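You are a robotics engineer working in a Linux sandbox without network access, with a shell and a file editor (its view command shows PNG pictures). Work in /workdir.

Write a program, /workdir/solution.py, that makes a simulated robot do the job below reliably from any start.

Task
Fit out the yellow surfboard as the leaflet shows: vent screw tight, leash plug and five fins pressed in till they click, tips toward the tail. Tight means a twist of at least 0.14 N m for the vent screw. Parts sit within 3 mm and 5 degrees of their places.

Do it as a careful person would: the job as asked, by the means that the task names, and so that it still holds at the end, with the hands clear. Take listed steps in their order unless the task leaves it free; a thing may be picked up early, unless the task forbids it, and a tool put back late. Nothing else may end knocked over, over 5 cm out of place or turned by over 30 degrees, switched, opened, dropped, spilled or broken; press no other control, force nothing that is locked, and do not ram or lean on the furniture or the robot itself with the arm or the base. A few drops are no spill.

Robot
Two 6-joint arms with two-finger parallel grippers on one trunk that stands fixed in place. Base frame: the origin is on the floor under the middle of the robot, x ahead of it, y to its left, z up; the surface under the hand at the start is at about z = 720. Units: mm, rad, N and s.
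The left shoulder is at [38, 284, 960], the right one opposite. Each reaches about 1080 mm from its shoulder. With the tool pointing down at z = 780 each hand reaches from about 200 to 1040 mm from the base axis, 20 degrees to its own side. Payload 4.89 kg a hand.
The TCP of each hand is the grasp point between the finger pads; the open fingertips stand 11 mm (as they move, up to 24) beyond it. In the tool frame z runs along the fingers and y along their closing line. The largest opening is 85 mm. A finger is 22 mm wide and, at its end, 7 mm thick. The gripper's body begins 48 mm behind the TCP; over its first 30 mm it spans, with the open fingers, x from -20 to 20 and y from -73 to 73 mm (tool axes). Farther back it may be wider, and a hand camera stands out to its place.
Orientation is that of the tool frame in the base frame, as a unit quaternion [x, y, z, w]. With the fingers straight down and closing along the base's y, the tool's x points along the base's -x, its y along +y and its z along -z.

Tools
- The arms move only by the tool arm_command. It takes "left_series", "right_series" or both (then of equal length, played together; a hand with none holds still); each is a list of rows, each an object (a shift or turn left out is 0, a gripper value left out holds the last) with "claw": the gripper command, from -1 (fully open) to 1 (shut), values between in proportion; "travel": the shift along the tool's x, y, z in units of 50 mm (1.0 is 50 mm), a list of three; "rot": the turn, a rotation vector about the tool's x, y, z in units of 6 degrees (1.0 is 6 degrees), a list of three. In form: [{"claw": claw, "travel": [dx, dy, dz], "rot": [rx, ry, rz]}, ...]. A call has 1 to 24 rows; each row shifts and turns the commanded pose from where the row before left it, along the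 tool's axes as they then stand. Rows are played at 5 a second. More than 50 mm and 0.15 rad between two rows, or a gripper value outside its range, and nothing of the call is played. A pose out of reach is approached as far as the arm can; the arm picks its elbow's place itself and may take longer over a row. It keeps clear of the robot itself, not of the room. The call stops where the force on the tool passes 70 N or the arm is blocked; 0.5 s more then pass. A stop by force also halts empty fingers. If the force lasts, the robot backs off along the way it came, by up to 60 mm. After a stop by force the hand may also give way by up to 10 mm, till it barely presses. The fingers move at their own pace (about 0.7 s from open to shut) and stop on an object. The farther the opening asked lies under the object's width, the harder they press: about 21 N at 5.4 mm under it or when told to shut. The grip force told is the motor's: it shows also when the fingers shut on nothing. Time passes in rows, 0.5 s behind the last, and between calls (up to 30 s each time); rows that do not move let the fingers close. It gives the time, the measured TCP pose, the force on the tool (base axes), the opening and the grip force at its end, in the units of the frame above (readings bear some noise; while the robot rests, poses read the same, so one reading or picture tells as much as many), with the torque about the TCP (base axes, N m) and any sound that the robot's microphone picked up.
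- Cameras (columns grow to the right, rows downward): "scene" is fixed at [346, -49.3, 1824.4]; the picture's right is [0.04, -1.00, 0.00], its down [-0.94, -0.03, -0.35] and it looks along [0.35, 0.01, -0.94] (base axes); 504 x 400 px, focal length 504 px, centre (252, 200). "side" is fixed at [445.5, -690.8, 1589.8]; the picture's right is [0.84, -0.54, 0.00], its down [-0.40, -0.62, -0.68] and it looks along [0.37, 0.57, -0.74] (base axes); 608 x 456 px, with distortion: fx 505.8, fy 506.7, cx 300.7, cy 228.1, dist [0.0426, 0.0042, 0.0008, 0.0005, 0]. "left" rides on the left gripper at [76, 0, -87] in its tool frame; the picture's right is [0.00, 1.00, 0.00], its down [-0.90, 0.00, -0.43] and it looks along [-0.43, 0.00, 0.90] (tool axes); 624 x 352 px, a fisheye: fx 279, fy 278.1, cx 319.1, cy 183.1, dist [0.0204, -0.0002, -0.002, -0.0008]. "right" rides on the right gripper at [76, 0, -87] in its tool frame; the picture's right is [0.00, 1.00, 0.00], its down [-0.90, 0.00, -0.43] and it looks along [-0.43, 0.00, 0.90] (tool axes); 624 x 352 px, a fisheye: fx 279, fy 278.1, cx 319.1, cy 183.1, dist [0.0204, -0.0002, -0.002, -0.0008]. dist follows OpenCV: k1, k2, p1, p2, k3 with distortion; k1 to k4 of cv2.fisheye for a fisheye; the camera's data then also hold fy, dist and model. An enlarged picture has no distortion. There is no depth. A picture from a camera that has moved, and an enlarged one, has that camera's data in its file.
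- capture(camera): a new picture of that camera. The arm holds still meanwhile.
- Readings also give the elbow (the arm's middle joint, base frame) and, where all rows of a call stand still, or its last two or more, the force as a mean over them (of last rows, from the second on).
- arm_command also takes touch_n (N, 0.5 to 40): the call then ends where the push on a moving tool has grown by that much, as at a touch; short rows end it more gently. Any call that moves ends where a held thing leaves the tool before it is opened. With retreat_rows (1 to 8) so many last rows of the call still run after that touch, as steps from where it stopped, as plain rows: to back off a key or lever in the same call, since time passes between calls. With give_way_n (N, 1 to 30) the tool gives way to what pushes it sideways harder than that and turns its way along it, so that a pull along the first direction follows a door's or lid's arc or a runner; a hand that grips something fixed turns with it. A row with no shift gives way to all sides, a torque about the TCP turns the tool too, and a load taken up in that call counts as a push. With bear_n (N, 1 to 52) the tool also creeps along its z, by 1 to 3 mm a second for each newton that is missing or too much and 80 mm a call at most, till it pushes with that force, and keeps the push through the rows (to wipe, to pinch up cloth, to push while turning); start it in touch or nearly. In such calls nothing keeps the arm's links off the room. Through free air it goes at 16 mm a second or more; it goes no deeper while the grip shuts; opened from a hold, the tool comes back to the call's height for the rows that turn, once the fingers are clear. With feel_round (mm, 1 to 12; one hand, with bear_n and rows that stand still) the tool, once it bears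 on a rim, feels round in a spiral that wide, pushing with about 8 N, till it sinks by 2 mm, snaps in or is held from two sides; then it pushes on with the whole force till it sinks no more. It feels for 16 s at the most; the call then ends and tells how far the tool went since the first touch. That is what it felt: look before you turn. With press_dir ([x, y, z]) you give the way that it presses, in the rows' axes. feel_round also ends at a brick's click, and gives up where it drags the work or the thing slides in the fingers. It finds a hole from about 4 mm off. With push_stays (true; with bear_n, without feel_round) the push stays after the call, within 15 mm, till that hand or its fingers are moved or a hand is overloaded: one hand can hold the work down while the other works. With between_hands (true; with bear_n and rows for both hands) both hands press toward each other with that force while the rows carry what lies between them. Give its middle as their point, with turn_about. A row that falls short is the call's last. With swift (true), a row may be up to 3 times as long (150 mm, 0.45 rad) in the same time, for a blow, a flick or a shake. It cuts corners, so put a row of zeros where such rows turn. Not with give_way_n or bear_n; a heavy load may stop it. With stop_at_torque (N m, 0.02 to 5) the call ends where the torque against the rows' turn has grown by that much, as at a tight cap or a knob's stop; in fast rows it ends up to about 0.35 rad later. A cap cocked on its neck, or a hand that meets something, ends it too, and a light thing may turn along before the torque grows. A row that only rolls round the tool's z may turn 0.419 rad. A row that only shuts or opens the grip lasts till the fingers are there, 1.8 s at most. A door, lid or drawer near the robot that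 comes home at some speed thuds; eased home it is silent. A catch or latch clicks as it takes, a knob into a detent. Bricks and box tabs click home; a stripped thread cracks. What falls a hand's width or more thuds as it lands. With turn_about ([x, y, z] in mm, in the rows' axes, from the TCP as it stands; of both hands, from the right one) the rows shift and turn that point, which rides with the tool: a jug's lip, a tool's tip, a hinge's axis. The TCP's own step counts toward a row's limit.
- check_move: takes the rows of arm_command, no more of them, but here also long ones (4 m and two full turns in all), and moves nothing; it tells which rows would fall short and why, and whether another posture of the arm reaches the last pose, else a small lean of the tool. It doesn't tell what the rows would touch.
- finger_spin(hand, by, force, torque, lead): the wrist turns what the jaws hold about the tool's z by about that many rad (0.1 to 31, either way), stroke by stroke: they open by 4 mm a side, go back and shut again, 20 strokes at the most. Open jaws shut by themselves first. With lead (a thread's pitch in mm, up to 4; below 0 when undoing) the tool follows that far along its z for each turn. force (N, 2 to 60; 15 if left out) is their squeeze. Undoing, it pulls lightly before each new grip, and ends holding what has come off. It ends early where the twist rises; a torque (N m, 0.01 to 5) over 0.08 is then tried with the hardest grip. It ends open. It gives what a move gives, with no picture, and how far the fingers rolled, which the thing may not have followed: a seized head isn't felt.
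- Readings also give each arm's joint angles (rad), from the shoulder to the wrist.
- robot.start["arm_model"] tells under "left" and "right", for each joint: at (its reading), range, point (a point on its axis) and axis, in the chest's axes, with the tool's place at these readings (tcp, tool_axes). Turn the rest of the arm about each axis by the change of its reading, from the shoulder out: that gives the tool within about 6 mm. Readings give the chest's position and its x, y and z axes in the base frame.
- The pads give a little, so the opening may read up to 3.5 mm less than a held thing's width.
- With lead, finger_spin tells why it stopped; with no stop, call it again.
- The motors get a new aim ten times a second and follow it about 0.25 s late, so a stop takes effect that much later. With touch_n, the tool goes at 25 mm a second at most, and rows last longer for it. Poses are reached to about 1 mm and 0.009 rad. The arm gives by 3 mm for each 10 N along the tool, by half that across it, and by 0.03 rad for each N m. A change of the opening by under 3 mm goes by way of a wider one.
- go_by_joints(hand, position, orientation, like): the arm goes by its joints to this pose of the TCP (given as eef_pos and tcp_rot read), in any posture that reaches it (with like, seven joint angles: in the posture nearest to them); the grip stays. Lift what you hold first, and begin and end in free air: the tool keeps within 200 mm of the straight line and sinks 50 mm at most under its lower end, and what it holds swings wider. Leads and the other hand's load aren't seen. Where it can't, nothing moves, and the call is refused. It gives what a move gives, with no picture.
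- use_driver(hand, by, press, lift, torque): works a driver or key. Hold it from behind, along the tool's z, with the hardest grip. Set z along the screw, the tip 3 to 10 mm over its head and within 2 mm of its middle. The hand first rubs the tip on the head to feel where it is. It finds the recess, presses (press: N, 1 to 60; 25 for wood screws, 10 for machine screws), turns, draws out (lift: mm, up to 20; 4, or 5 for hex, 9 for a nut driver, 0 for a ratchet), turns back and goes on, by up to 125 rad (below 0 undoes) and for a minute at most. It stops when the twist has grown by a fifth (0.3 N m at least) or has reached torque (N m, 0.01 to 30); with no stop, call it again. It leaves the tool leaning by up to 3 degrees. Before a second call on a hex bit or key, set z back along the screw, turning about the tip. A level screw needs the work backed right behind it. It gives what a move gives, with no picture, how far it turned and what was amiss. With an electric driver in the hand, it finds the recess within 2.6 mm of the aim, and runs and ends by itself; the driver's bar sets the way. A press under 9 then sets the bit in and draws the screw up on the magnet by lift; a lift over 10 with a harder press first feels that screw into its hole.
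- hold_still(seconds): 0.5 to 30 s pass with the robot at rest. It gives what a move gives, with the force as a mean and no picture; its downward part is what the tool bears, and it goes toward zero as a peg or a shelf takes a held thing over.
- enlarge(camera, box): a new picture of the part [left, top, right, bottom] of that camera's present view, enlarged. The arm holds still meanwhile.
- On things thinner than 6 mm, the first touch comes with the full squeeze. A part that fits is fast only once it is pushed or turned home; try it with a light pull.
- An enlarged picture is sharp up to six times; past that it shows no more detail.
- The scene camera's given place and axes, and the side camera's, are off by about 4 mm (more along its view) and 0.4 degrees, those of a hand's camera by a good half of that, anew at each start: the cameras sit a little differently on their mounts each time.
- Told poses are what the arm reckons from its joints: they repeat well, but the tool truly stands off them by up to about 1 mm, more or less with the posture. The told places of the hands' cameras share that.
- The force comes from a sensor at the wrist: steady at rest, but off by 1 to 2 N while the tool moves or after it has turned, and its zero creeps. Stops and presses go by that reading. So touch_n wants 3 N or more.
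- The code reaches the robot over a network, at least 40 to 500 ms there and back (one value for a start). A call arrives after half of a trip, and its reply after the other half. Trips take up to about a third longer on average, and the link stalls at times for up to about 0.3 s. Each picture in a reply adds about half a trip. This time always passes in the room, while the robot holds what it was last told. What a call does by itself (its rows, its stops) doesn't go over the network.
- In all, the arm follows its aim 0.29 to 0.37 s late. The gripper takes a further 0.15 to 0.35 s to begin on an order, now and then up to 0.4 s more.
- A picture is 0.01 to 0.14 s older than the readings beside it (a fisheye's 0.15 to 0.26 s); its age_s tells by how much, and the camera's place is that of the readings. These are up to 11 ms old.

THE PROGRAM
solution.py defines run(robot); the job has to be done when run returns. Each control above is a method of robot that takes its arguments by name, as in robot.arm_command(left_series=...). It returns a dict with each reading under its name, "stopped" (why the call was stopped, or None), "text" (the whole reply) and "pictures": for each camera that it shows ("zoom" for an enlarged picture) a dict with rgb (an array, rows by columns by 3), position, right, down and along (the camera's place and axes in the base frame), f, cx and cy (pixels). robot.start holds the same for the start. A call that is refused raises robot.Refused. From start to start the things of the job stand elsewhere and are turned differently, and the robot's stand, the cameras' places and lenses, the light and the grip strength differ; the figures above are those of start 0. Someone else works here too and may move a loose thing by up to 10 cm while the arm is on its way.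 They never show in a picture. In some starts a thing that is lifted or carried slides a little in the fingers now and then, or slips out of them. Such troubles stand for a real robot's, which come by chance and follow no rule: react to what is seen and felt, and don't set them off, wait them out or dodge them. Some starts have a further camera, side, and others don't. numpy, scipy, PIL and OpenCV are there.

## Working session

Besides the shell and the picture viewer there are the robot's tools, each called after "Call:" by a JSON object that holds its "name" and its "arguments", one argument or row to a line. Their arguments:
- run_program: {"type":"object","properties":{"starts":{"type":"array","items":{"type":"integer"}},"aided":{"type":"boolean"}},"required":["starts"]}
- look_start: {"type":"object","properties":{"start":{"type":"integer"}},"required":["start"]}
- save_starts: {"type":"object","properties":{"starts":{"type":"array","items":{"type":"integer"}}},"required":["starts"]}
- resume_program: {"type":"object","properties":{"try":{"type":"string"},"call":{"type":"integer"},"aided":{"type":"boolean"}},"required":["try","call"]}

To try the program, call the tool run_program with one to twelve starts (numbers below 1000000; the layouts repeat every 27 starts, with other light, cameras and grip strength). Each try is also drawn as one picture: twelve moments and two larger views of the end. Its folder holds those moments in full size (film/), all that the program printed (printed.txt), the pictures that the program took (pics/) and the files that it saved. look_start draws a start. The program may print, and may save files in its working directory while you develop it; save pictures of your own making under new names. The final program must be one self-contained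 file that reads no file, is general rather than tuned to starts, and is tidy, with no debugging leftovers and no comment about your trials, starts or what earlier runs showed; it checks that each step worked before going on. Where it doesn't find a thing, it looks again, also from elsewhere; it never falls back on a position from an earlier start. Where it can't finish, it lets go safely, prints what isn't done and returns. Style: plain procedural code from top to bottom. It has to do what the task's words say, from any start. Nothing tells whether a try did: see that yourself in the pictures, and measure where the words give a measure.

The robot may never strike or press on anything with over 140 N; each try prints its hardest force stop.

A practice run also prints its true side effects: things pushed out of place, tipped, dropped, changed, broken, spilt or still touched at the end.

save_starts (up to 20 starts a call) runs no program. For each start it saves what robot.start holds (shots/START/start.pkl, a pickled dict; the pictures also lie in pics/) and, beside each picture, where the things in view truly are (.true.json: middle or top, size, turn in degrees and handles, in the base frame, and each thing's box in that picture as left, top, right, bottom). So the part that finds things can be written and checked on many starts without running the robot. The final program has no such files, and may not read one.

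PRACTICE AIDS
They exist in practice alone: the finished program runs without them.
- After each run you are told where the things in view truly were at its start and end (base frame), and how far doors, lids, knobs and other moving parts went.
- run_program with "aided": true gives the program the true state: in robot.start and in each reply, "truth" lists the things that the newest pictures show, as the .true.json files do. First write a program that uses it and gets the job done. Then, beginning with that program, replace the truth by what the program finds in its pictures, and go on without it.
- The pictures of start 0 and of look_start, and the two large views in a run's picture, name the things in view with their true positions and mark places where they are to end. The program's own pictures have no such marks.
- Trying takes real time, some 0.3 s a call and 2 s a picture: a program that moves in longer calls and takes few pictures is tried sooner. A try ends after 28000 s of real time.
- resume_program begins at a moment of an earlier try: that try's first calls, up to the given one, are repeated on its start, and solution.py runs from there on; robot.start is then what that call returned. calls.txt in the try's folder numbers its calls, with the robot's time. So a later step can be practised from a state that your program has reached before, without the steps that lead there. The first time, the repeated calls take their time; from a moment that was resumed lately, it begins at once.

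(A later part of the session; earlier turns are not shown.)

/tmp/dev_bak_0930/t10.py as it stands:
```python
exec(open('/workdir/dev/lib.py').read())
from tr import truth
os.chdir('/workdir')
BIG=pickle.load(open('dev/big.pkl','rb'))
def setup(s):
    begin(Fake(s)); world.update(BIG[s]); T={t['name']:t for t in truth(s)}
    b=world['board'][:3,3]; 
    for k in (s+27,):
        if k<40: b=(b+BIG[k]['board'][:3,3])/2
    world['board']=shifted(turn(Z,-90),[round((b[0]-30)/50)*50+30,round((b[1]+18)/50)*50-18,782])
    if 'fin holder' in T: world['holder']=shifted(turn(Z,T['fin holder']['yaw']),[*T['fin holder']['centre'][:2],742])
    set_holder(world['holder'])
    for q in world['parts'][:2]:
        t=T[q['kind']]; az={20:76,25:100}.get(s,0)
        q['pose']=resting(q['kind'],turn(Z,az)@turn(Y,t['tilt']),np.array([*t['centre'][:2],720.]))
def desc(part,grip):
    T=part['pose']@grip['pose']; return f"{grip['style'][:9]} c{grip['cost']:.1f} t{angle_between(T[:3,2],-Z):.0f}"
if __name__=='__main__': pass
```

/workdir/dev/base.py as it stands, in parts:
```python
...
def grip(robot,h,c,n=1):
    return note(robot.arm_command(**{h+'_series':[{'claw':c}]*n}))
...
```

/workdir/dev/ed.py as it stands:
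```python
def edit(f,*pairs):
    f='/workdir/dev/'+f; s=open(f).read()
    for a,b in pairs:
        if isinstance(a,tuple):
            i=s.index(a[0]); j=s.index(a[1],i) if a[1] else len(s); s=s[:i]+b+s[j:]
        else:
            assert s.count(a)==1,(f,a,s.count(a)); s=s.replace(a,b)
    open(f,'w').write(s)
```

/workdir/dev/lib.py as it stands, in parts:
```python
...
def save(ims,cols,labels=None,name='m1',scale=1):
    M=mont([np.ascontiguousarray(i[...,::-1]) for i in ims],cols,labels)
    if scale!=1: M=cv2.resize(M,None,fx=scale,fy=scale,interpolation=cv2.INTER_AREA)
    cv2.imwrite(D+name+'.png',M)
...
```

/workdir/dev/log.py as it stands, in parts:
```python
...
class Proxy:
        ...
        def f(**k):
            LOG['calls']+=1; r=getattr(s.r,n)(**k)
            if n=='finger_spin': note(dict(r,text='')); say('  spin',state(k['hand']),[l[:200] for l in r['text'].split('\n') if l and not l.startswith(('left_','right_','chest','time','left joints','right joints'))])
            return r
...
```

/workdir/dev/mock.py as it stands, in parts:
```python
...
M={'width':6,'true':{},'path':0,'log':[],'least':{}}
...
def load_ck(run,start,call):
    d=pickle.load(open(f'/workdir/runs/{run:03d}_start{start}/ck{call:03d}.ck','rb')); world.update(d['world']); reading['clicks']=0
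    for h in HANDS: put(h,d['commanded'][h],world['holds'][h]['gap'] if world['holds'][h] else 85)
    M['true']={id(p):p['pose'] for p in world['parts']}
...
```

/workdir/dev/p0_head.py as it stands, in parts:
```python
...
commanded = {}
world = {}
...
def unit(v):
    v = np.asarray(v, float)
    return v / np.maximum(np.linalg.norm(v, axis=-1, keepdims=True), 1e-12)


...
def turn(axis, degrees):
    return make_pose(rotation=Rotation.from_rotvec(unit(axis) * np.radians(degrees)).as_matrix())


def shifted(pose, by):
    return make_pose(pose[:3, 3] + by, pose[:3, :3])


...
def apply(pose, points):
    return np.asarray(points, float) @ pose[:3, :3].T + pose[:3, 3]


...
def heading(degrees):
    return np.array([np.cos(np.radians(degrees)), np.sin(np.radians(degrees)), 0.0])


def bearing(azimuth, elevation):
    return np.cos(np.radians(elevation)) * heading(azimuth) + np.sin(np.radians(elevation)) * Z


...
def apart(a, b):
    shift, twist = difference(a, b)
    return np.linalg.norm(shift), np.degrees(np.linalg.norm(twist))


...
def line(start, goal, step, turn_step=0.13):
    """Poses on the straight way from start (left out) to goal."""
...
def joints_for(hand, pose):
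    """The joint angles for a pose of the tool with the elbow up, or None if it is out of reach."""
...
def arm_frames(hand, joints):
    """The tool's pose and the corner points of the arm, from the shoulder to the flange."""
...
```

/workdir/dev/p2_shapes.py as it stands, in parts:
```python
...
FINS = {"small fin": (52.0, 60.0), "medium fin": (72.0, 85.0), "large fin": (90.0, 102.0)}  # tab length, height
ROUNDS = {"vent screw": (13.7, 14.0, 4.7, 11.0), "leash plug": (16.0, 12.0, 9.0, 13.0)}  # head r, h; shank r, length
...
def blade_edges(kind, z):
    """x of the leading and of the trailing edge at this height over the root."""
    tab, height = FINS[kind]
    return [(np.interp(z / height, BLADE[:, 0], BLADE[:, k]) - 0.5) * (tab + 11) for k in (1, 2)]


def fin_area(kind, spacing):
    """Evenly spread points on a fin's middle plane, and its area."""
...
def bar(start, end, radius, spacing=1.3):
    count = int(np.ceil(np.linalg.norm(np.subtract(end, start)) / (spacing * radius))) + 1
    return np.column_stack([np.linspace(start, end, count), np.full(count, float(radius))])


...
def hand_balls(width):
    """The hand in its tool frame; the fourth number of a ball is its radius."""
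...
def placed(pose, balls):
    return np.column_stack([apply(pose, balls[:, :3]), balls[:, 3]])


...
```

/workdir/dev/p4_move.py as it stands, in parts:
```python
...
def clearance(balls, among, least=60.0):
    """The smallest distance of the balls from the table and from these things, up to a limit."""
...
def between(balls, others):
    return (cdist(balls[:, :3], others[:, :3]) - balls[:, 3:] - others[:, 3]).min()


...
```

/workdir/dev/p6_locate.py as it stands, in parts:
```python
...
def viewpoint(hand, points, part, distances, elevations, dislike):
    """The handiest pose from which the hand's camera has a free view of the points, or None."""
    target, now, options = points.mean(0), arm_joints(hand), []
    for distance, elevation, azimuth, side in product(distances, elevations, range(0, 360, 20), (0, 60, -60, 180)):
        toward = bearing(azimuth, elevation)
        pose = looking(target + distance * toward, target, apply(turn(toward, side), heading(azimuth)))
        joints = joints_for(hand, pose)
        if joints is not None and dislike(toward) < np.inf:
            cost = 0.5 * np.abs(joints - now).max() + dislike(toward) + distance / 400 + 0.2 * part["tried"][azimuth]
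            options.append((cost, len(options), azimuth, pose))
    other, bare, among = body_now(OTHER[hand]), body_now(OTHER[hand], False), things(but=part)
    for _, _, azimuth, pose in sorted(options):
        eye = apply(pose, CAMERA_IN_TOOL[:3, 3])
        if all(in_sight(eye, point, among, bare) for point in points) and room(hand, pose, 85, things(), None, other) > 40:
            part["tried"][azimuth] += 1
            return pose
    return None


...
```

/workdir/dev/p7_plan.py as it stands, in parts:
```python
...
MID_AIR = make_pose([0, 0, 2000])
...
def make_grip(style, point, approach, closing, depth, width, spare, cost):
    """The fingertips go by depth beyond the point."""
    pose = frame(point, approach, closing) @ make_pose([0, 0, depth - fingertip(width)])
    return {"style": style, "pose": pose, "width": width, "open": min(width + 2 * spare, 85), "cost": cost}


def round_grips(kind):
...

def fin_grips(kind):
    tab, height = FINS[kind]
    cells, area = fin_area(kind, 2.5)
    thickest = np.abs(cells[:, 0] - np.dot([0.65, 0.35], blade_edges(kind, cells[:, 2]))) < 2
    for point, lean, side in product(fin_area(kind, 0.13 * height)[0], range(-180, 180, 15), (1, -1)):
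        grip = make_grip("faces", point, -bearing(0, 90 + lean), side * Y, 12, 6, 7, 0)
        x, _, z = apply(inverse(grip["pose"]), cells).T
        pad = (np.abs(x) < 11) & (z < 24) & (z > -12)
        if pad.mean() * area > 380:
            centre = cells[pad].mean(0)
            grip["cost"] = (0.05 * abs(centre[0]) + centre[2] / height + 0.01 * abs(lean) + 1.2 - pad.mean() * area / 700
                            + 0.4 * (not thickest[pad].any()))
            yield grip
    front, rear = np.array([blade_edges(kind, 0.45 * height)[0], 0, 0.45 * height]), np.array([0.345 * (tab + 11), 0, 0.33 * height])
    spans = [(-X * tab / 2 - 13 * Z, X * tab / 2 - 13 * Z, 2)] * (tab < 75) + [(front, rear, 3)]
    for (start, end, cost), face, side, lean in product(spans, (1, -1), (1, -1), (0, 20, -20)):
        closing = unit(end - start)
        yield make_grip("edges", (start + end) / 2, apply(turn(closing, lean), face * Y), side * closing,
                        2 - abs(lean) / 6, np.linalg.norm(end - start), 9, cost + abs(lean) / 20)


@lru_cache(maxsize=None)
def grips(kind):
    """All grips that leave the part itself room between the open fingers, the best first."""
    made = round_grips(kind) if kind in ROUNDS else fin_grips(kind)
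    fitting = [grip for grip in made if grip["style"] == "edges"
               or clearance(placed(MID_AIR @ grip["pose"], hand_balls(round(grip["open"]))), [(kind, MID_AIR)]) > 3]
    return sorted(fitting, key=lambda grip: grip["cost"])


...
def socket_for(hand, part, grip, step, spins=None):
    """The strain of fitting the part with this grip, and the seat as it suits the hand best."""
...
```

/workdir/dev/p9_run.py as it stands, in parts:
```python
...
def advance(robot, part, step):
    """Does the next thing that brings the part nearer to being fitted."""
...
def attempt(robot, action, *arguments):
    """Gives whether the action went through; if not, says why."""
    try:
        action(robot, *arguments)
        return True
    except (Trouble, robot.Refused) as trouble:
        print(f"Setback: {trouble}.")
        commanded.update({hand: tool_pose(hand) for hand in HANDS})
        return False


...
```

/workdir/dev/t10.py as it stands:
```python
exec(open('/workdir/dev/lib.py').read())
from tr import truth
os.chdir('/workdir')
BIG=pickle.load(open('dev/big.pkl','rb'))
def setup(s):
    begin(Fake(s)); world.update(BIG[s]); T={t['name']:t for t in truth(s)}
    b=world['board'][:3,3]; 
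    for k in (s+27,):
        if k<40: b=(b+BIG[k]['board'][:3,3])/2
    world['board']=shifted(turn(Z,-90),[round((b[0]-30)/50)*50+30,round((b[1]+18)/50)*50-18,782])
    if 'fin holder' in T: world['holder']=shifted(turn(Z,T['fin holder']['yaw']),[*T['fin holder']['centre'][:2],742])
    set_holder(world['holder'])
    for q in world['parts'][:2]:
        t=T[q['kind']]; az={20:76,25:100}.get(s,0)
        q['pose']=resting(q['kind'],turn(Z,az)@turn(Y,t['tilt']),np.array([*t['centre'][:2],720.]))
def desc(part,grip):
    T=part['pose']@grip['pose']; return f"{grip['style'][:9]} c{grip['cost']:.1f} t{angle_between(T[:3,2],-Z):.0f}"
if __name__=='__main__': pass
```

```bash
cd /workdir/runs; for d in 022_start*; do echo "== $d"; grep -E "DROPPED|Setback|FITTED|GAVE|\] grip|\] hand_over|\] set_down" $d/printed.txt | sed -E 's/^\[[0-9]+s #[0-9]+\] //; s/Setback: //; s/ cost.*//; s/TRUE.*//; s/(small|medium|large) fin//g; s/the //g; s/ row .*//; s/ left fingers\.//' | uniq -c | awk '{c=$1; $1=""; printf "%s%s;", (c>1? c"x":""), $0} END {print ""}' | sed 's/; == FITTED/ FITTED/g; s/; *;/;/g' | cut -c1-1100; done
```

```text
== 022_start103
 grip left faces; DROPPED; grip left edges; hand_over left FITTED 2; grip left faces; DROPPED; grip left edges; hand_over left; hand_over right; grip left faces FITTED 3; grip left faces; DROPPED; grip right edges; is not where it was seen.; grip right edges; is not where it was seen.; grip right edges; hand_over right FITTED 4; grip left faces; DROPPED; grip left faces; hand_over left; hand_over right FITTED 5; grip left faces; DROPPED; grip right edges; fingers missed .; grip right edges; fingers missed .; grip right edges; fingers missed .; grip right edges; fingers missed .; grip right edges; fingers missed .; grip right edges; fingers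 missed .; == GAVE UP 6;
== 022_start104
 grip left faces; DROPPED;6x is nowhere to be seen.; == GAVE UP 2; grip left faces; DROPPED; no hand can get at .; grip right edges; hand_over right FITTED 3; grip left faces; DROPPED; grip left faces FITTED 4; grip left faces; DROPPED; grip left faces FITTED 5; grip left faces; DROPPED;6x no hand can get at .; == GAVE UP 6;
== 022_start105
 grip left faces; DROPPED; grip right edges; hand_over right; row 18 steps farther than a; hand_over right; row 2 steps farther than a; hand_over right; row 2 steps farther than a; hand_over right; row 2 steps farther than a; set_down right; grip left edges; hand_over left; grip left edges; hand_over left FITTED 2; grip left faces; DROPPED; grip left faces FITTED 3; grip left faces; DROPPED; grip left edges; hand_over left FITTED 4; grip left faces; DROPPED; grip right edges; fingers missed .;5x no hand can get at .; == GAVE UP 5; grip left faces; DROPPED; grip left edges; fingers missed .; grip left edges; fingers missed .; grip left edges; fingers missed .; grip left edges; fingers missed .; grip left edges; fingers missed .; grip left edges; fingers missed .; == GAVE UP 6;
== 022_start82
 grip left faces; DROPPED; grip left edges; fingers missed .; grip right edges; fingers missed .;4x no hand can get at .; == GAVE UP 2; grip left faces; DROPPED; grip left faces FITTED 3; grip left faces; DROPPED;6x no hand can get at .; == GAVE UP 4; grip left faces; DROPPED; grip left faces FITTED 5; grip left faces; DROPPED; grip left edges; fingers missed .; grip left edges; is not where it was seen.; grip left edges; fingers missed .; grip left edges; fingers missed .; grip left edges; fingers missed .; grip left edges; fingers missed .; == GAVE UP 6;
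== 022_start84
 grip left faces; DROPPED;6x no hand can get at .; == GAVE UP 2; grip left faces; DROPPED; grip left faces FITTED 3; grip left faces; DROPPED; grip right faces FITTED 4; grip left faces; DROPPED;6x is nowhere to be seen.; == GAVE UP 5; grip left faces; DROPPED; grip left edges; fingers missed .; grip left edges; fingers missed .; grip left edges; fingers missed .; grip right edges; fingers missed .; grip left edges; fingers missed .; no hand can get at .; == GAVE UP 6;
== 022_start85
 grip left faces; DROPPED; grip left edges; hand_over left FITTED 2; grip left faces; DROPPED; grip right edges; hand_over right FITTED 3; grip right faces; DROPPED; grip left edges; hand_over left FITTED 4; grip left faces; DROPPED; grip left faces FITTED 5; grip right faces; DROPPED;6x no hand can get at .; == GAVE UP 6;
== 022_start89
 grip left faces; DROPPED; grip left edges; hand_over left FITTED 2; grip left faces; DROPPED; grip right edges; hand_over right FITTED 3; grip left faces; DROPPED; grip left edges; hand_over left; is not where it was seen.; hand_over left FITTED 4; grip left faces; DROPPED; grip left edges; fingers missed .; grip left edges; fingers missed .; grip left edges; fingers missed .; grip left edges; fingers missed .; grip left edges; fingers missed .; grip left edges; fingers missed .; == GAVE UP 5; grip right faces; DROPPED; is nowhere to be seen.; grip left faces; is not where it was seen.; grip left faces FITTED 6;
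== 022_start92
 grip left faces; DROPPED; grip left edges; hand_over left FITTED 2; grip left faces; DROPPED; grip right edges; hand_over right FITTED 3; grip left faces; DROPPED; grip right faces FITTED 4; grip left faces; DROPPED;5x no hand can get at .; grip left edges; fingers missed .; == GAVE UP 5; grip right faces; DROPPED; grip right edges; fingers missed .; grip left edges; fingers missed .; grip right edges; fingers missed .; grip left edges; fingers missed .; grip right edges; fingers missed .; grip left edges; fingers missed .; == GAVE UP 6;
== 022_start94
 grip left faces; DROPPED; grip left edges; hand_over left FITTED 2; grip left faces; DROPPED;6x no hand can get at .; == GAVE UP 3; grip right faces; DROPPED; grip left edges; hand_over left FITTED 4; grip left faces; DROPPED;6x no hand can get at .; == GAVE UP 5; grip right faces; DROPPED; grip left edges; fingers missed .; grip right edges; fingers missed .; grip left edges; fingers missed .; grip right edges; fingers missed .; grip left edges; fingers missed .; no hand can get at .; == GAVE UP 6;
== 022_start95
 grip left faces; DROPPED;6x no hand can get at .; == GAVE UP 2; grip left faces; DROPPED; grip right edges; hand_over right FITTED 3; grip left faces; DROPPED; grip left edges; hand_over left FITTED 4; grip left faces; DROPPED; grip left edges; fingers missed .; grip left edges; is not where it was seen.; grip left edges; fingers missed .; grip left edges; fingers missed .; grip left edges; fingers missed .; grip left edges; fingers missed .; == GAVE UP 5; grip right faces; DROPPED; grip left edges; fingers missed .; grip left edges; fingers missed .; grip left edges; fingers missed .;3x no clear view of .; == GAVE UP 6;
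== 022_start97
 grip left faces; DROPPED;6x no hand can get at .; == GAVE UP 2; grip left faces; DROPPED; no clear view of .;5x no hand can get at .; == GAVE UP 3; grip left faces; DROPPED; grip left edges; hand_over left; row 23 steps farther than a; hand_over left; row 23 steps farther than a; hand_over left;2x right hand fell short. FITTED 4; grip left faces; DROPPED;6x no hand can get at .; == GAVE UP 5; grip right faces; DROPPED;6x no hand can get at .; == GAVE UP 6;
== 022_start98
 grip left faces; DROPPED; grip left edges; hand_over left; grip right edges; hand_over right; row 19 steps farther than a; hand_over right; row 18 steps farther than a; hand_over right; row 19 steps farther than a; hand_over right FITTED 2; grip left faces; DROPPED; grip left edges; hand_over left; grip left edges; hand_over left FITTED 3; grip left faces; DROPPED; grip left edges; fingers missed .; grip right edges; fingers missed .; grip left edges; fingers missed .; grip right edges; fingers missed .; grip left edges; fingers missed .; grip right edges; fingers missed .; == GAVE UP 4; grip left faces; DROPPED; grip left edges; fingers missed .; grip left edges; fingers missed .; grip left edges; fingers missed .; grip left edges; fingers missed .; grip left edges; fingers missed .; grip left edges; fingers missed .; == GAVE UP 5; grip left faces; DROPPED;6x no hand can get at .; == GAVE UP 6;
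```

```bash
cd /workdir/runs; grep -B7 -m2 "fingers missed" 022_start89/printed.txt | cut -c1-250; echo; grep -B5 -m1 "steps farther" 022_start105/printed.txt | cut -c1-330;  echo; for s in 84 89 98; do echo "= $s"; grep -B5 -A2 -E "70 N|force" 022_start$s/printed.txt | cut -c1-260 | head -12; done
```

```text
[538s #216] -- step 5 large fin real 1107s
[542s #218]   candidates scene large fin [[920.0, 310.0, 800.0]]  TRUE [([835.0, -54.0, 786.0], -78.0, 0), ([944.0, 304.0, 785.0], -95.0, 91)]
[552s #222]   fit v036_measure share 0.85 [902.8, 313.1, 786.8] yaw-94 tilt91.3 vs guess [1.7, 1.6, 0.6] [-1.5, -0.3, -1.9] 0.1s  TRUE [([944.0, 304.0, 785.0], -95.0, 91)]
[552s #222]   relay [('l', 'edges', [1.0, 40.0]), ('r', 'faces', [3.0, -7.0]), ('l', 'faces', [3.0, 32.0])] 2.1s
[552s #222] grip large fin left edges cost 3.0 tilt 1 at [0.8, -2.2, 39.8] 2.2s
[561s #224]   confirm v037_confirm share 0.95 [0.4, -0.7, 0.2]  TRUE [([944.0, 304.0, 785.0], -95.0, 91)]
[565s #226]    follow left 6   F[1.0, -0.0, -0.0] gap 85.1 0.0N clicks 3 
Setback: the fingers missed the large fin.
[573s #229] -- step 5 large fin real 1162s
[578s #233]   fit v038_measure share 0.84 [898.9, 302.5, 787.7] yaw-95 tilt92.5 vs guess [-4.3, -10.0, 0.7] [-0.8, 1.0, -0.3] 0.1s  TRUE [([940.0, 294.0, 785.0], -95.0, 91)]
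[578s #233]   relay [('l', 'edges', [1.0, 40.0]), ('r', 'faces', [3.0, -7.0]), ('l', 'faces', [3.0, 32.0])] 2.4s
[578s #233] grip large fin left edges cost 3.0 tilt 3 at [0.8, -2.2, 39.8] 2.6s
[586s #235]   confirm v039_confirm share 0.93 [-0.2, 0.5, -0.4]  TRUE [([940.0, 294.0, 785.0], -95.0, 91)]
[590s #237]    follow left 6   F[-0.0, -0.0, 0.0] gap 85.1 0.1N clicks 3 
Setback: the fingers missed the large fin.

[166s #71]    follow right 9   F[0.0, -0.0, -0.0] gap 52.1 21.0N clicks 0 
[166s #71]   holds right  F[0.0, -0.0, -0.0] gap 52.1 21.0N clicks 0
[166s #71] -- step 2 small fin real 270s
[166s #71] hand_over right small fin
[166s #71]   relay [('r', 'edges', [0.0, -13.0]), ('l', 'faces', [3.0, 21.0])] 3.9s
Setback: row 18 steps farther than a row can; nothing moved.

= 84
[780s #323]   fit v045_measure share 0.88 [707.3, 286.4, 787.0] yaw-110 tilt90.9 vs guess [2.6, -2.5, 0.5] [0.1, 0.5, -2.3] 0.1s  TRUE [([662.0, 296.0, 785.0], -109.0, 91)]
[780s #323]   relay [('r', 'edges', [1.0, 42.0]), ('l', 'faces', [3.0, 72.0])] 2.7s
[780s #323] grip large fin right edges cost 4.0 tilt 21 at [1.2, 5.2, 41.7] 2.9s
[795s #327]   confirm v046_confirm share 0.70 [-3.6, -0.4, -0.3]  TRUE [([662.0, 296.0, 785.0], -109.0, 91)]
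[799s #329]    follow right 6   F[-0.0, -1.0, 0.0] gap 85.2 0.1N clicks 2 
[802s #330]    follow right  STOP  F[-2.0, -1.0, 1.0] gap 0.0 20.6N clicks 2 ['stops so far: 1, the hardest at 70 N', 'stopped in row 1 (right hand): the force on the tool passed its limit at 70 N (the readings are from after the stop); the commanded pose is n
[804s #331]    follow right    F[-0.0, -0.0, 1.0] gap 85.2 0.1N clicks 2 ['stops so far: 1, the hardest at 70 N']
[805s #332]    follow right    F[0.0, -1.0, 0.0] gap 85.2 0.1N clicks 2 ['stops so far: 1, the hardest at 70 N']
Setback: the fingers missed the large fin.
[805s #332] -- step 6 large fin real 1570s
[814s #334]    follow right    F[0.0, 0.0, 3.0] gap 85.2 0.1N clicks 2 ['stops so far: 1, the hardest at 70 N']
[818s #335]    follow left    F[2.0, 3.0, -2.0] gap 84.8 0.1N clicks 2 ['stops so far: 1, the hardest at 70 N']
= 89
[628s #255]   fit v042_measure share 0.93 [897.4, 288.4, 785.9] yaw-81 tilt91.5 vs guess [-1.3, -4.5, -0.3] [-0.4, 0.1, 1.7] 0.1s  TRUE [([940.0, 290.0, 785.0], -81.0, 91)]
[628s #255]   relay [('l', 'edges', [1.0, 40.0]), ('r', 'faces', [3.0, -7.0]), ('l', 'faces', [3.0, 32.0])] 2.2s
[628s #255] grip large fin left edges cost 3.0 tilt 1 at [0.8, -2.2, 39.8] 2.3s
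[635s #257]   confirm v043_confirm share 0.97 [0.2, 0.2, 0.1]  TRUE [([940.0, 290.0, 785.0], -81.0, 91)]
[639s #259]    follow left 6   F[0.0, -0.0, 0.0] gap 85.1 0.0N clicks 3 
[642s #260]    follow left  STOP  F[-2.0, 2.0, 5.0] gap 17.9 0.2N clicks 3 ['stops so far: 1, the hardest at 70 N', 'stopped in row 1 (left hand): the force on the tool passed its limit at 70 N (the readings are from after the stop); the commanded pose is now 
[644s #261]    follow left    F[0.0, 0.0, -1.0] gap 85.1 0.1N clicks 3 ['stops so far: 1, the hardest at 70 N']
[645s #262]    follow left    F[0.0, -0.0, -1.0] gap 85.1 0.1N clicks 3 ['stops so far: 1, the hardest at 70 N']
Setback: the fingers missed the large fin.
[645s #262] -- step 5 large fin real 1276s
[648s #263]    follow left    F[1.0, -0.0, -0.0] gap 85.1 0.0N clicks 3 ['stops so far: 1, the hardest at 70 N']
[652s #265]    follow left    F[1.0, -1.0, -0.0] gap 85.1 0.1N clicks 3 ['stops so far: 1, the hardest at 70 N']
= 98
[841s #336]   fit v052_measure share 0.91 [962.0, 482.7, 785.1] yaw60 tilt91.0 vs guess [13.3, 8.4, -1.3] [0.7, -1.1, 1.2] 0.2s  TRUE [([926.0, 509.0, 785.0], 60.0, 91)]
[841s #336]   relay [('l', 'edges', [1.0, 42.0]), ('r', 'faces', [3.0, -7.0]), ('l', 'faces', [3.0, 32.0])] 2.5s
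[841s #336] grip large fin left edges cost 4.0 tilt 21 at [1.2, -5.2, 41.7] 2.6s
[849s #338]   confirm v053_confirm share 0.89 [-0.1, -0.1, 0.2]  TRUE [([926.0, 509.0, 785.0], 60.0, 91)]
[853s #340]    follow left 6   F[-0.0, -1.0, -0.0] gap 85.3 0.0N clicks 2 
[854s #341]    follow left  STOP  F[-3.0, 0.0, 11.0] gap 8.4 2.9N clicks 2 ['stops so far: 1, the hardest at 70 N', 'stopped in row 1 (left hand): the force on the tool passed its limit at 70 N (the readings are from after the stop); the commanded pose is now 
[857s #342]    follow left    F[0.0, -0.0, 0.0] gap 84.7 0.1N clicks 2 ['stops so far: 1, the hardest at 70 N']
[858s #343]    follow left    F[-0.0, -0.0, -0.0] gap 84.7 0.0N clicks 2 ['stops so far: 1, the hardest at 70 N']
Setback: the fingers missed the large fin.
[858s #343] == GAVE UP 5  TRUE [([826.0, -109.0, 786.0], -93.0, 0), ([926.0, 499.0, 785.0], 62.0, 91)]
[858s #343] == TOOK step 5 180s
[858s #343] -- step 6 large fin real 1524s
```

```bash
cd /workdir/dev; cat > t19.py <<'E'
exec(open('/workdir/dev/mock.py').read().rsplit("if __name__",1)[0])
_f=follow
def follow(robot,paths,widths=None,**o):
    for h,p in paths.items():
        P=[commanded[h]]+p
        for k,(a,b) in enumerate(zip(P,P[1:])):
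            d=apart(a,b)
            if d[0]>50 or d[1]>8.5: print('BIG',h,k,len(p),np.round(d,1),joints_for(h,a),joints_for(h,b),[f.name for f in traceback.extract_stack()[-5:-1]])
    return _f(robot,paths,widths,**o)
load_ck(22,105,71); p=world['parts'][2]; advance(None,p,2); print(M['log'])
E
python3 t19.py; grep -B6 -A3 -m2 "fell short" ../runs/022_start97/printed.txt | cut -c1-260
```

```text
BIG left 17 18 [56.4 12.6] [-0.49  0.83  1.42  0.68  0.54 -1.61] [-0.49  0.83  1.42  0.68  0.54 -1.61] ['hand_over', 'watch', 'travel', 'move']
BIG left 2 11 [67.2  9.7] [-0.49  0.78  1.41  0.62  0.54 -1.61] [-0.44  0.76  1.41  0.79  0.57 -1.43] ['grasp', 'grasp', 'travel', 'move']
['L: c0.6']
[464s #149]   relay [('l', 'edges', [1.0, -14.0]), ('r', 'faces', [5.0, 25.0])] 3.4s
[473s #152]   confirm v025_confirm share 0.78 [-1.5, 0.7, -0.3]  TRUE [([705.0, 126.0, 907.0], 0.0, 44)]
[478s #154]    follow right 6   F[-1.0, -0.0, -0.0] gap 20.5 0.1N clicks 0 
[479s #155]   holds right  F[-1.0, -1.0, -0.0] gap 6.5 28.8N clicks 0
[482s #157] -- step 4 medium fin real 1025s
[482s #157] insert right medium fin
Setback: the right hand fell short.
[492s #159] -- step 4 medium fin real 1043s
[492s #159] insert right medium fin
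[497s #161]   watch from [-241.0, -86.0, 118.0] 0.4s
[497s #163]   reg [('l', [1.8, 0.5], 0.66), ('r', [-0.3, 0.0], 0.96)]
[497s #163]   fit v026_sight share 0.20 [628.5, 195.9, 814.8] yaw-91 tilt1.7 vs guess [-1.9, -0.3, 0.5] [-1.2, 1.2, -1.3] 0.1s  TRUE [([631.0, 174.0, 831.0], -90.0, 2)]
[497s #163]   fit v027_sight share 0.94 [629.8, 179.0, 794.9] yaw-90 tilt1.9 vs guess [-0.6, -17.2, -19.5] [-0.7, 1.7, -0.1] 0.6s  TRUE [([631.0, 174.0, 831.0], -90.0, 2)]
Setback: the right hand fell short.
[501s #164] -- step 4 medium fin real 1069s
[501s #164] insert right medium fin
[505s #166]   watch from [-240.0, -86.0, 117.0] 0.4s
```

```bash
cd /workdir/dev; sed -n '157,168p' ../runs/022_start97/calls.txt | cut -c1-200; grep -A22 "#164\] insert" ../runs/022_start97/printed.txt | cut -c1-200; cat > t19.py <<'E'
exec(open('/workdir/dev/mock.py').read().rsplit("if __name__",1)[0])
for c in (157,159,164):
    load_ck(22,97,c); print(c,[(h,pr(commanded[h]),joints_for(h,commanded[h])) for h in ('right',)])
p=world['parts'][4]
load_ck(22,97,157); p=world['parts'][4]; s=socket_for('right',p,p['grip'],4)[1]; T=shifted(s,34*Z)@p['grip']['pose']; print('goal',pr(T),joints_for('right',T))
load_ck(22,97,164); p=world['parts'][4]; s=socket_for('right',p,p['grip'],4)[1]; T=shifted(s,24*Z)@p['grip']['pose']; print('goal',pr(T),joints_for('right',T), between(placed(T,hand_balls(6)),bar(*arm_frames('right',joints_for('right',T))[1][2:4],50)))
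E
python3 t19.py
```

```text
157 491.5 s arm_command
158 492.9 s arm_command
159 497.2 s arm_command
160 497.4 s enlarge
161 497.9 s enlarge
162 501.4 s arm_command
163 503.5 s arm_command
164 505.1 s arm_command
165 505.4 s enlarge
166 505.8 s enlarge
167 507.3 s arm_command
168 507.5 s enlarge
[501s #164] insert right medium fin
[505s #166]   watch from [-240.0, -86.0, 117.0] 0.4s
[505s #168]   reg [('l', [1.8, 0.5], 0.94), ('r', [-0.2, 0.1], 0.98)]
[505s #168]   fit v028_sight share 0.94 [630.0, 195.5, 810.2] yaw-91 tilt0.5 vs guess [-0.7, -0.2, 0.5] [-0.0, -0.4, -1.5] 0.1s  TRUE [([630.0, 190.0, 846.0], -90.0, 1)]
[507s #171]   reg [('l', [1.8, 0.4], 0.93), ('r', [-0.3, -0.1], 0.99)]
[507s #171]   fit v029_sight share 0.95 [630.7, 194.7, 802.4] yaw-90 tilt0.3 vs guess [-0.1, -0.7, 0.1] [-0.1, 0.0, -0.2] 0.1s  TRUE [([632.0, 190.0, 838.0], -89.0, 0)]
[509s #172]   lined up right off [0.4, 0.5, 17.0] F[5.0, -8.0, -6.0] gap 5.9 29.1N clicks 0
[511s #173]    follow right 4 STOP off [-0.4, 0.2, 12.6] F[1.0, 0.0, -0.0] gap 5.9 28.2N clicks 0 
[514s #174]    follow right FEEL STOP off [-0.4, 0.6, 0.5] F[-0.0, 1.0, 2.0] gap 5.9 29.0N clicks 1 ['the right tool went since the first touch: [0.2, -0.6, -0.6]', 'heard: snap', 'stopped in row 5 (r
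[518s #179]   reg [('l', [1.6, 0.6], 0.95), ('r', [-0.4, -0.1], 0.99)]
[518s #179]   fit v030_withdraw share 0.91 [630.8, 195.4, 781.9] yaw-90 tilt0.4 vs guess [-0.6, 0.5, 0.5] [-0.3, 0.3, 0.1] 0.1s  TRUE [([632.0, 191.0, 818.0], -89.0, 0)]
[518s #179] -- step 4 medium fin real 1112s
[518s #179] == FITTED 4
[518s #179] == TOOK step 4 138s
[518s #179] -- step 5 large fin real 1112s
[518s #179] grip large fin left faces cost 1.1 tilt 45 at [2.8, 0.0, 45.7] 1.4s
[534s #183]   confirm v031_confirm share 0.80 [0.7, -0.8, 1.8]  TRUE [([849.0, -128.0, 786.0], -103.0, 0)]
[538s #185]    follow left 6   F[-0.0, -0.0, 0.0] gap 19.7 0.0N clicks 1 
[542s #187]    follow left 9   F[0.0, -0.0, -1.0] gap 5.7 28.2N clicks 1 
[542s #187]   holds left  F[0.0, -0.0, -1.0] gap 5.7 28.2N clicks 1
[542s #187] -- step 5 large fin real 1144s
[542s #187] insert left large fin
[545s #188] DROPPED large fin row 6/19 [892.0, 48.0, 872.0]
157 [('right', '[703.8 125.4 908.3] x[-1.   -0.01 -0.02] z[ 0.01  0.7  -0.71]', array([0.35, 0.8 , 1.33, 2.46, 0.85, 0.46]))]
159 [('right', '[633.4 189.6 868.5] x[-0.01  1.   -0.  ] z[ 0.01 -0.   -1.  ]', array([0.66, 0.95, 0.87, 1.82, 1.58, 2.22]))]
164 [('right', '[629.4 204.9 851.2] x[-0.    1.    0.01] z[ 0.03  0.01 -1.  ]', array([0.68, 0.98, 0.87, 1.87, 1.58, 2.24]))]
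goal [631.4 189.5 852. ] x[-0.  1.  0.] z[ 0.  0. -1.] [0.66 0.96 0.89 1.85 1.57 2.22]
goal [630.3 206.2 861.6] x[-0.01  1.    0.01] z[ 0.03  0.01 -1.  ] [0.68 0.97 0.86 1.86 1.58 2.24] 94.48199534565177
```

```bash
cd /workdir/dev; python3 - <<'E'
from ed import edit
edit('p7_plan.py',
 (("    front, rear = np.array([blade_edges(kind, 0.45","@lru_cache"),
'''

def spans(kind):
    """Places where parallel fingers can pinch a fin by its edges: middle, closing direction, width and cost."""
    cells, options = fin_area(kind, 0.7)[0], []
    offsets, angles = np.arange(-90, 90, 2), np.arange(-95, 96, 5)
    ends = np.full((2, len(angles), len(offsets)), np.nan)
    for row, angle in enumerate(angles):
        along, _, across = apply(turn(Y, -angle), cells).T
        for column, offset in enumerate(offsets):
            if np.sum(np.abs(across - offset) < 6) > 200:
                strip = along[np.abs(across - offset) < 11]
                ends[:, row, column] = strip.min(), strip.max()
    widths = ends[1] - ends[0] + 0.7
    for row, column in np.argwhere(widths[1:-1] < 76) + [1, 0]:
        width, to_fin = widths[row, column], turn(Y, angles[row])
        centre = apply(to_fin, [ends[:, row, column].mean(), 0, offsets[column]])
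        wedge = np.max(width - widths[row, column - 1:column + 2]) / 2
        turned = [np.interp(apply(turn(Y, -angles[k]), centre)[2], offsets, widths[k]) for k in (row - 1, row + 1)]
        twist = np.max(width - np.append(turned, width)) / (np.radians(5) * width)
        if wedge < 0.75 and twist < 0.3:
            options.append((centre, to_fin[:3, 0], width, 2 * wedge + 3 * twist + abs(offsets[column] - (cells @ to_fin[:3, 2]).mean()) / 50))
    chosen = []
    for option in sorted(options, key=lambda option: option[3]):
        if all(np.linalg.norm(option[0] - other[0]) > 7 or abs(option[1] @ other[1]) < 0.97 for other in chosen):
            chosen.append(option)
    return chosen


def edge_grips(kind):
    for (centre, closing, width, cost), face, side, lean, spare in product(spans(kind), (1, -1), (1, -1), (0, 20, -20), (8, 4)):
        approach = apply(turn(closing, lean), face * Y)
        yield make_grip("edges", centre - 6 * unit(approach * [1, 0, 1]), approach, side * closing, 2 - abs(lean) / 10, width, spare,
                        2 + cost + abs(lean) / 20 + 0.5 * (spare < 8))


'''),
 ("def fin_grips(kind):\n    tab, height = FINS[kind]\n","def face_grips(kind):\n    height = FINS[kind][1]\n"),
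 (("    made = round_grips(kind) if","    return sorted(fitting"),
'''    fitting = [grip for grip in (round_grips if kind in ROUNDS else face_grips)(kind)
               if clearance(placed(MID_AIR @ grip["pose"], hand_balls(round(grip["open"]))), [(kind, MID_AIR)]) > 3]
    if kind in FINS:
        fitting += edge_grips(kind)
'''))
edit('p6_locate.py',("apply(turn(toward, side), heading(azimuth))","apply(turn(toward, side), bearing(azimuth, elevation - 90))"))
E
cat > t20.py <<'E'
exec(open('/workdir/dev/lib.py').read())
import time
ims=[]
for kind in FINS:
    t=time.time(); S=spans(kind); print(kind,len(S),round(time.time()-t,1))
    I=np.full((560,560,3),255,np.uint8); f=lambda p:(int(260+4*p[0]),int(470-4*p[2]))
    for p in fin_area(kind,.5)[0]: cv2.circle(I,f(p),1,(200,200,200),-1)
    for k,(c,d,w,cost) in enumerate(S):
        col=(0,150,0) if cost<.8 else (0,0,255) if cost<1.6 else (255,0,0)
        cv2.line(I,f(c-d*w/2),f(c+d*w/2),col,1); cv2.putText(I,f'{k}',f(c+d*w/2),0,.4,col)
        print('  ',k,c[::2].round(0),round(np.degrees(np.arctan2(d[2],d[0]))),round(w),round(cost,2),end=';')
    print(); ims.append(I)
save(ims,3)
E
python3 t20.py
```

```text
small fin 40 0.3
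   0 [-5. 15.] 10 58 0.0;   1 [ 6. 15.] -30 60 0.01;   2 [ 8. 12.] -45 63 0.07;   3 [-3. 24.] 0 52 0.15;   4 [1. 6.] -25 61 0.2;   5 [2. 6.] -45 63 0.21;   6 [-2.  4.] 20 58 0.21;   7 [14. 23.] -45 57 0.25;   8 [ 1. 10.] -5 63 0.27;   9 [ 5. 12.] -65 65 0.33;   10 [-2. -1.] -20 61 0.37;   11 [ 2. -6.] 30 57 0.38;   12 [21. 26.] -55 56 0.41;   13 [-3. -0.] -40 62 0.41;   14 [0. 2.] 0 63 0.42;   15 [ 3. -6.] 10 59 0.44;   16 [16. 22.] 90 71 0.56;   17 [  0. -14.] 0 52 0.61;   18 [ 2. 32.] -10 44 0.63;   19 [10. 22.] -30 59 0.66;   20 [12. 16.] -65 66 0.75;   21 [  5. -13.] 15 59 0.81;   22 [-5. -9.] -20 61 0.84;   23 [ 1. 16.] -80 64 0.86;   24 [ 8. 19.] -85 68 0.94;   25 [28. 29.] -70 57 0.96;   26 [-5. 12.] -75 59 1.03;   27 [30. 23.] 90 74 1.11;   28 [ 8. 40.] -20 36 1.13;   29 [19. 20.] -75 69 1.15;   30 [15. 47.] -30 27 1.42;   31 [-13.  10.] -75 54 1.5;   32 [-14.  14.] 90 57 1.62;   33 [25. 51.] -50 20 1.78;   34 [22. 53.] -35 21 1.85;   35 [-4.  7.] -60 60 1.91;   36 [-6. 17.] 90 62 2.35;   37 [19. 43.] -50 29 2.4;   38 [30. 50.] -65 19 2.6;   39 [-21.  10.] -85 50 2.73;
medium fin 18 0.3
   0 [-4. 34.] 0 64 0.16;   1 [-6. 15.] 15 75 0.17;   2 [-4.  7.] 20 75 0.31;   3 [-7. 23.] 10 73 0.38;   4 [-1. -0.] 25 75 0.45;   5 [  0. -12.] 0 72 0.76;   6 [ 4. 48.] -10 53 1.0;   7 [-6. 18.] -70 75 1.14;   8 [-14.  20.] -80 72 1.28;   9 [21. 61.] -40 36 1.29;   10 [14. 54.] -30 43 1.55;   11 [-1. 26.] -5 72 1.7;   12 [35. 77.] -40 22 1.91;   13 [28. 68.] -45 29 1.93;   14 [17. 63.] -25 38 1.98;   15 [22. 68.] -30 32 2.12;   16 [39. 73.] -65 23 2.27;   17 [-24.  18.] -85 65 2.83;
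large fin 12 0.3
   0 [-0. 48.] -5 71 0.48;   1 [ 4. 56.] -10 64 0.76;   2 [31. 95.] 10 63 1.13;   3 [41. 88.] -50 28 1.27;   4 [49. 91.] -60 23 1.36;   5 [ 9. 62.] -15 58 1.45;   6 [21. 71.] -35 45 1.56;   7 [32. 81.] -45 34 1.57;   8 [15. 63.] -30 53 1.59;   9 [26. 77.] -35 40 1.95;   10 [40. 81.] -65 33 2.52;   11 [-30.  21.] -85 72 2.93;
```

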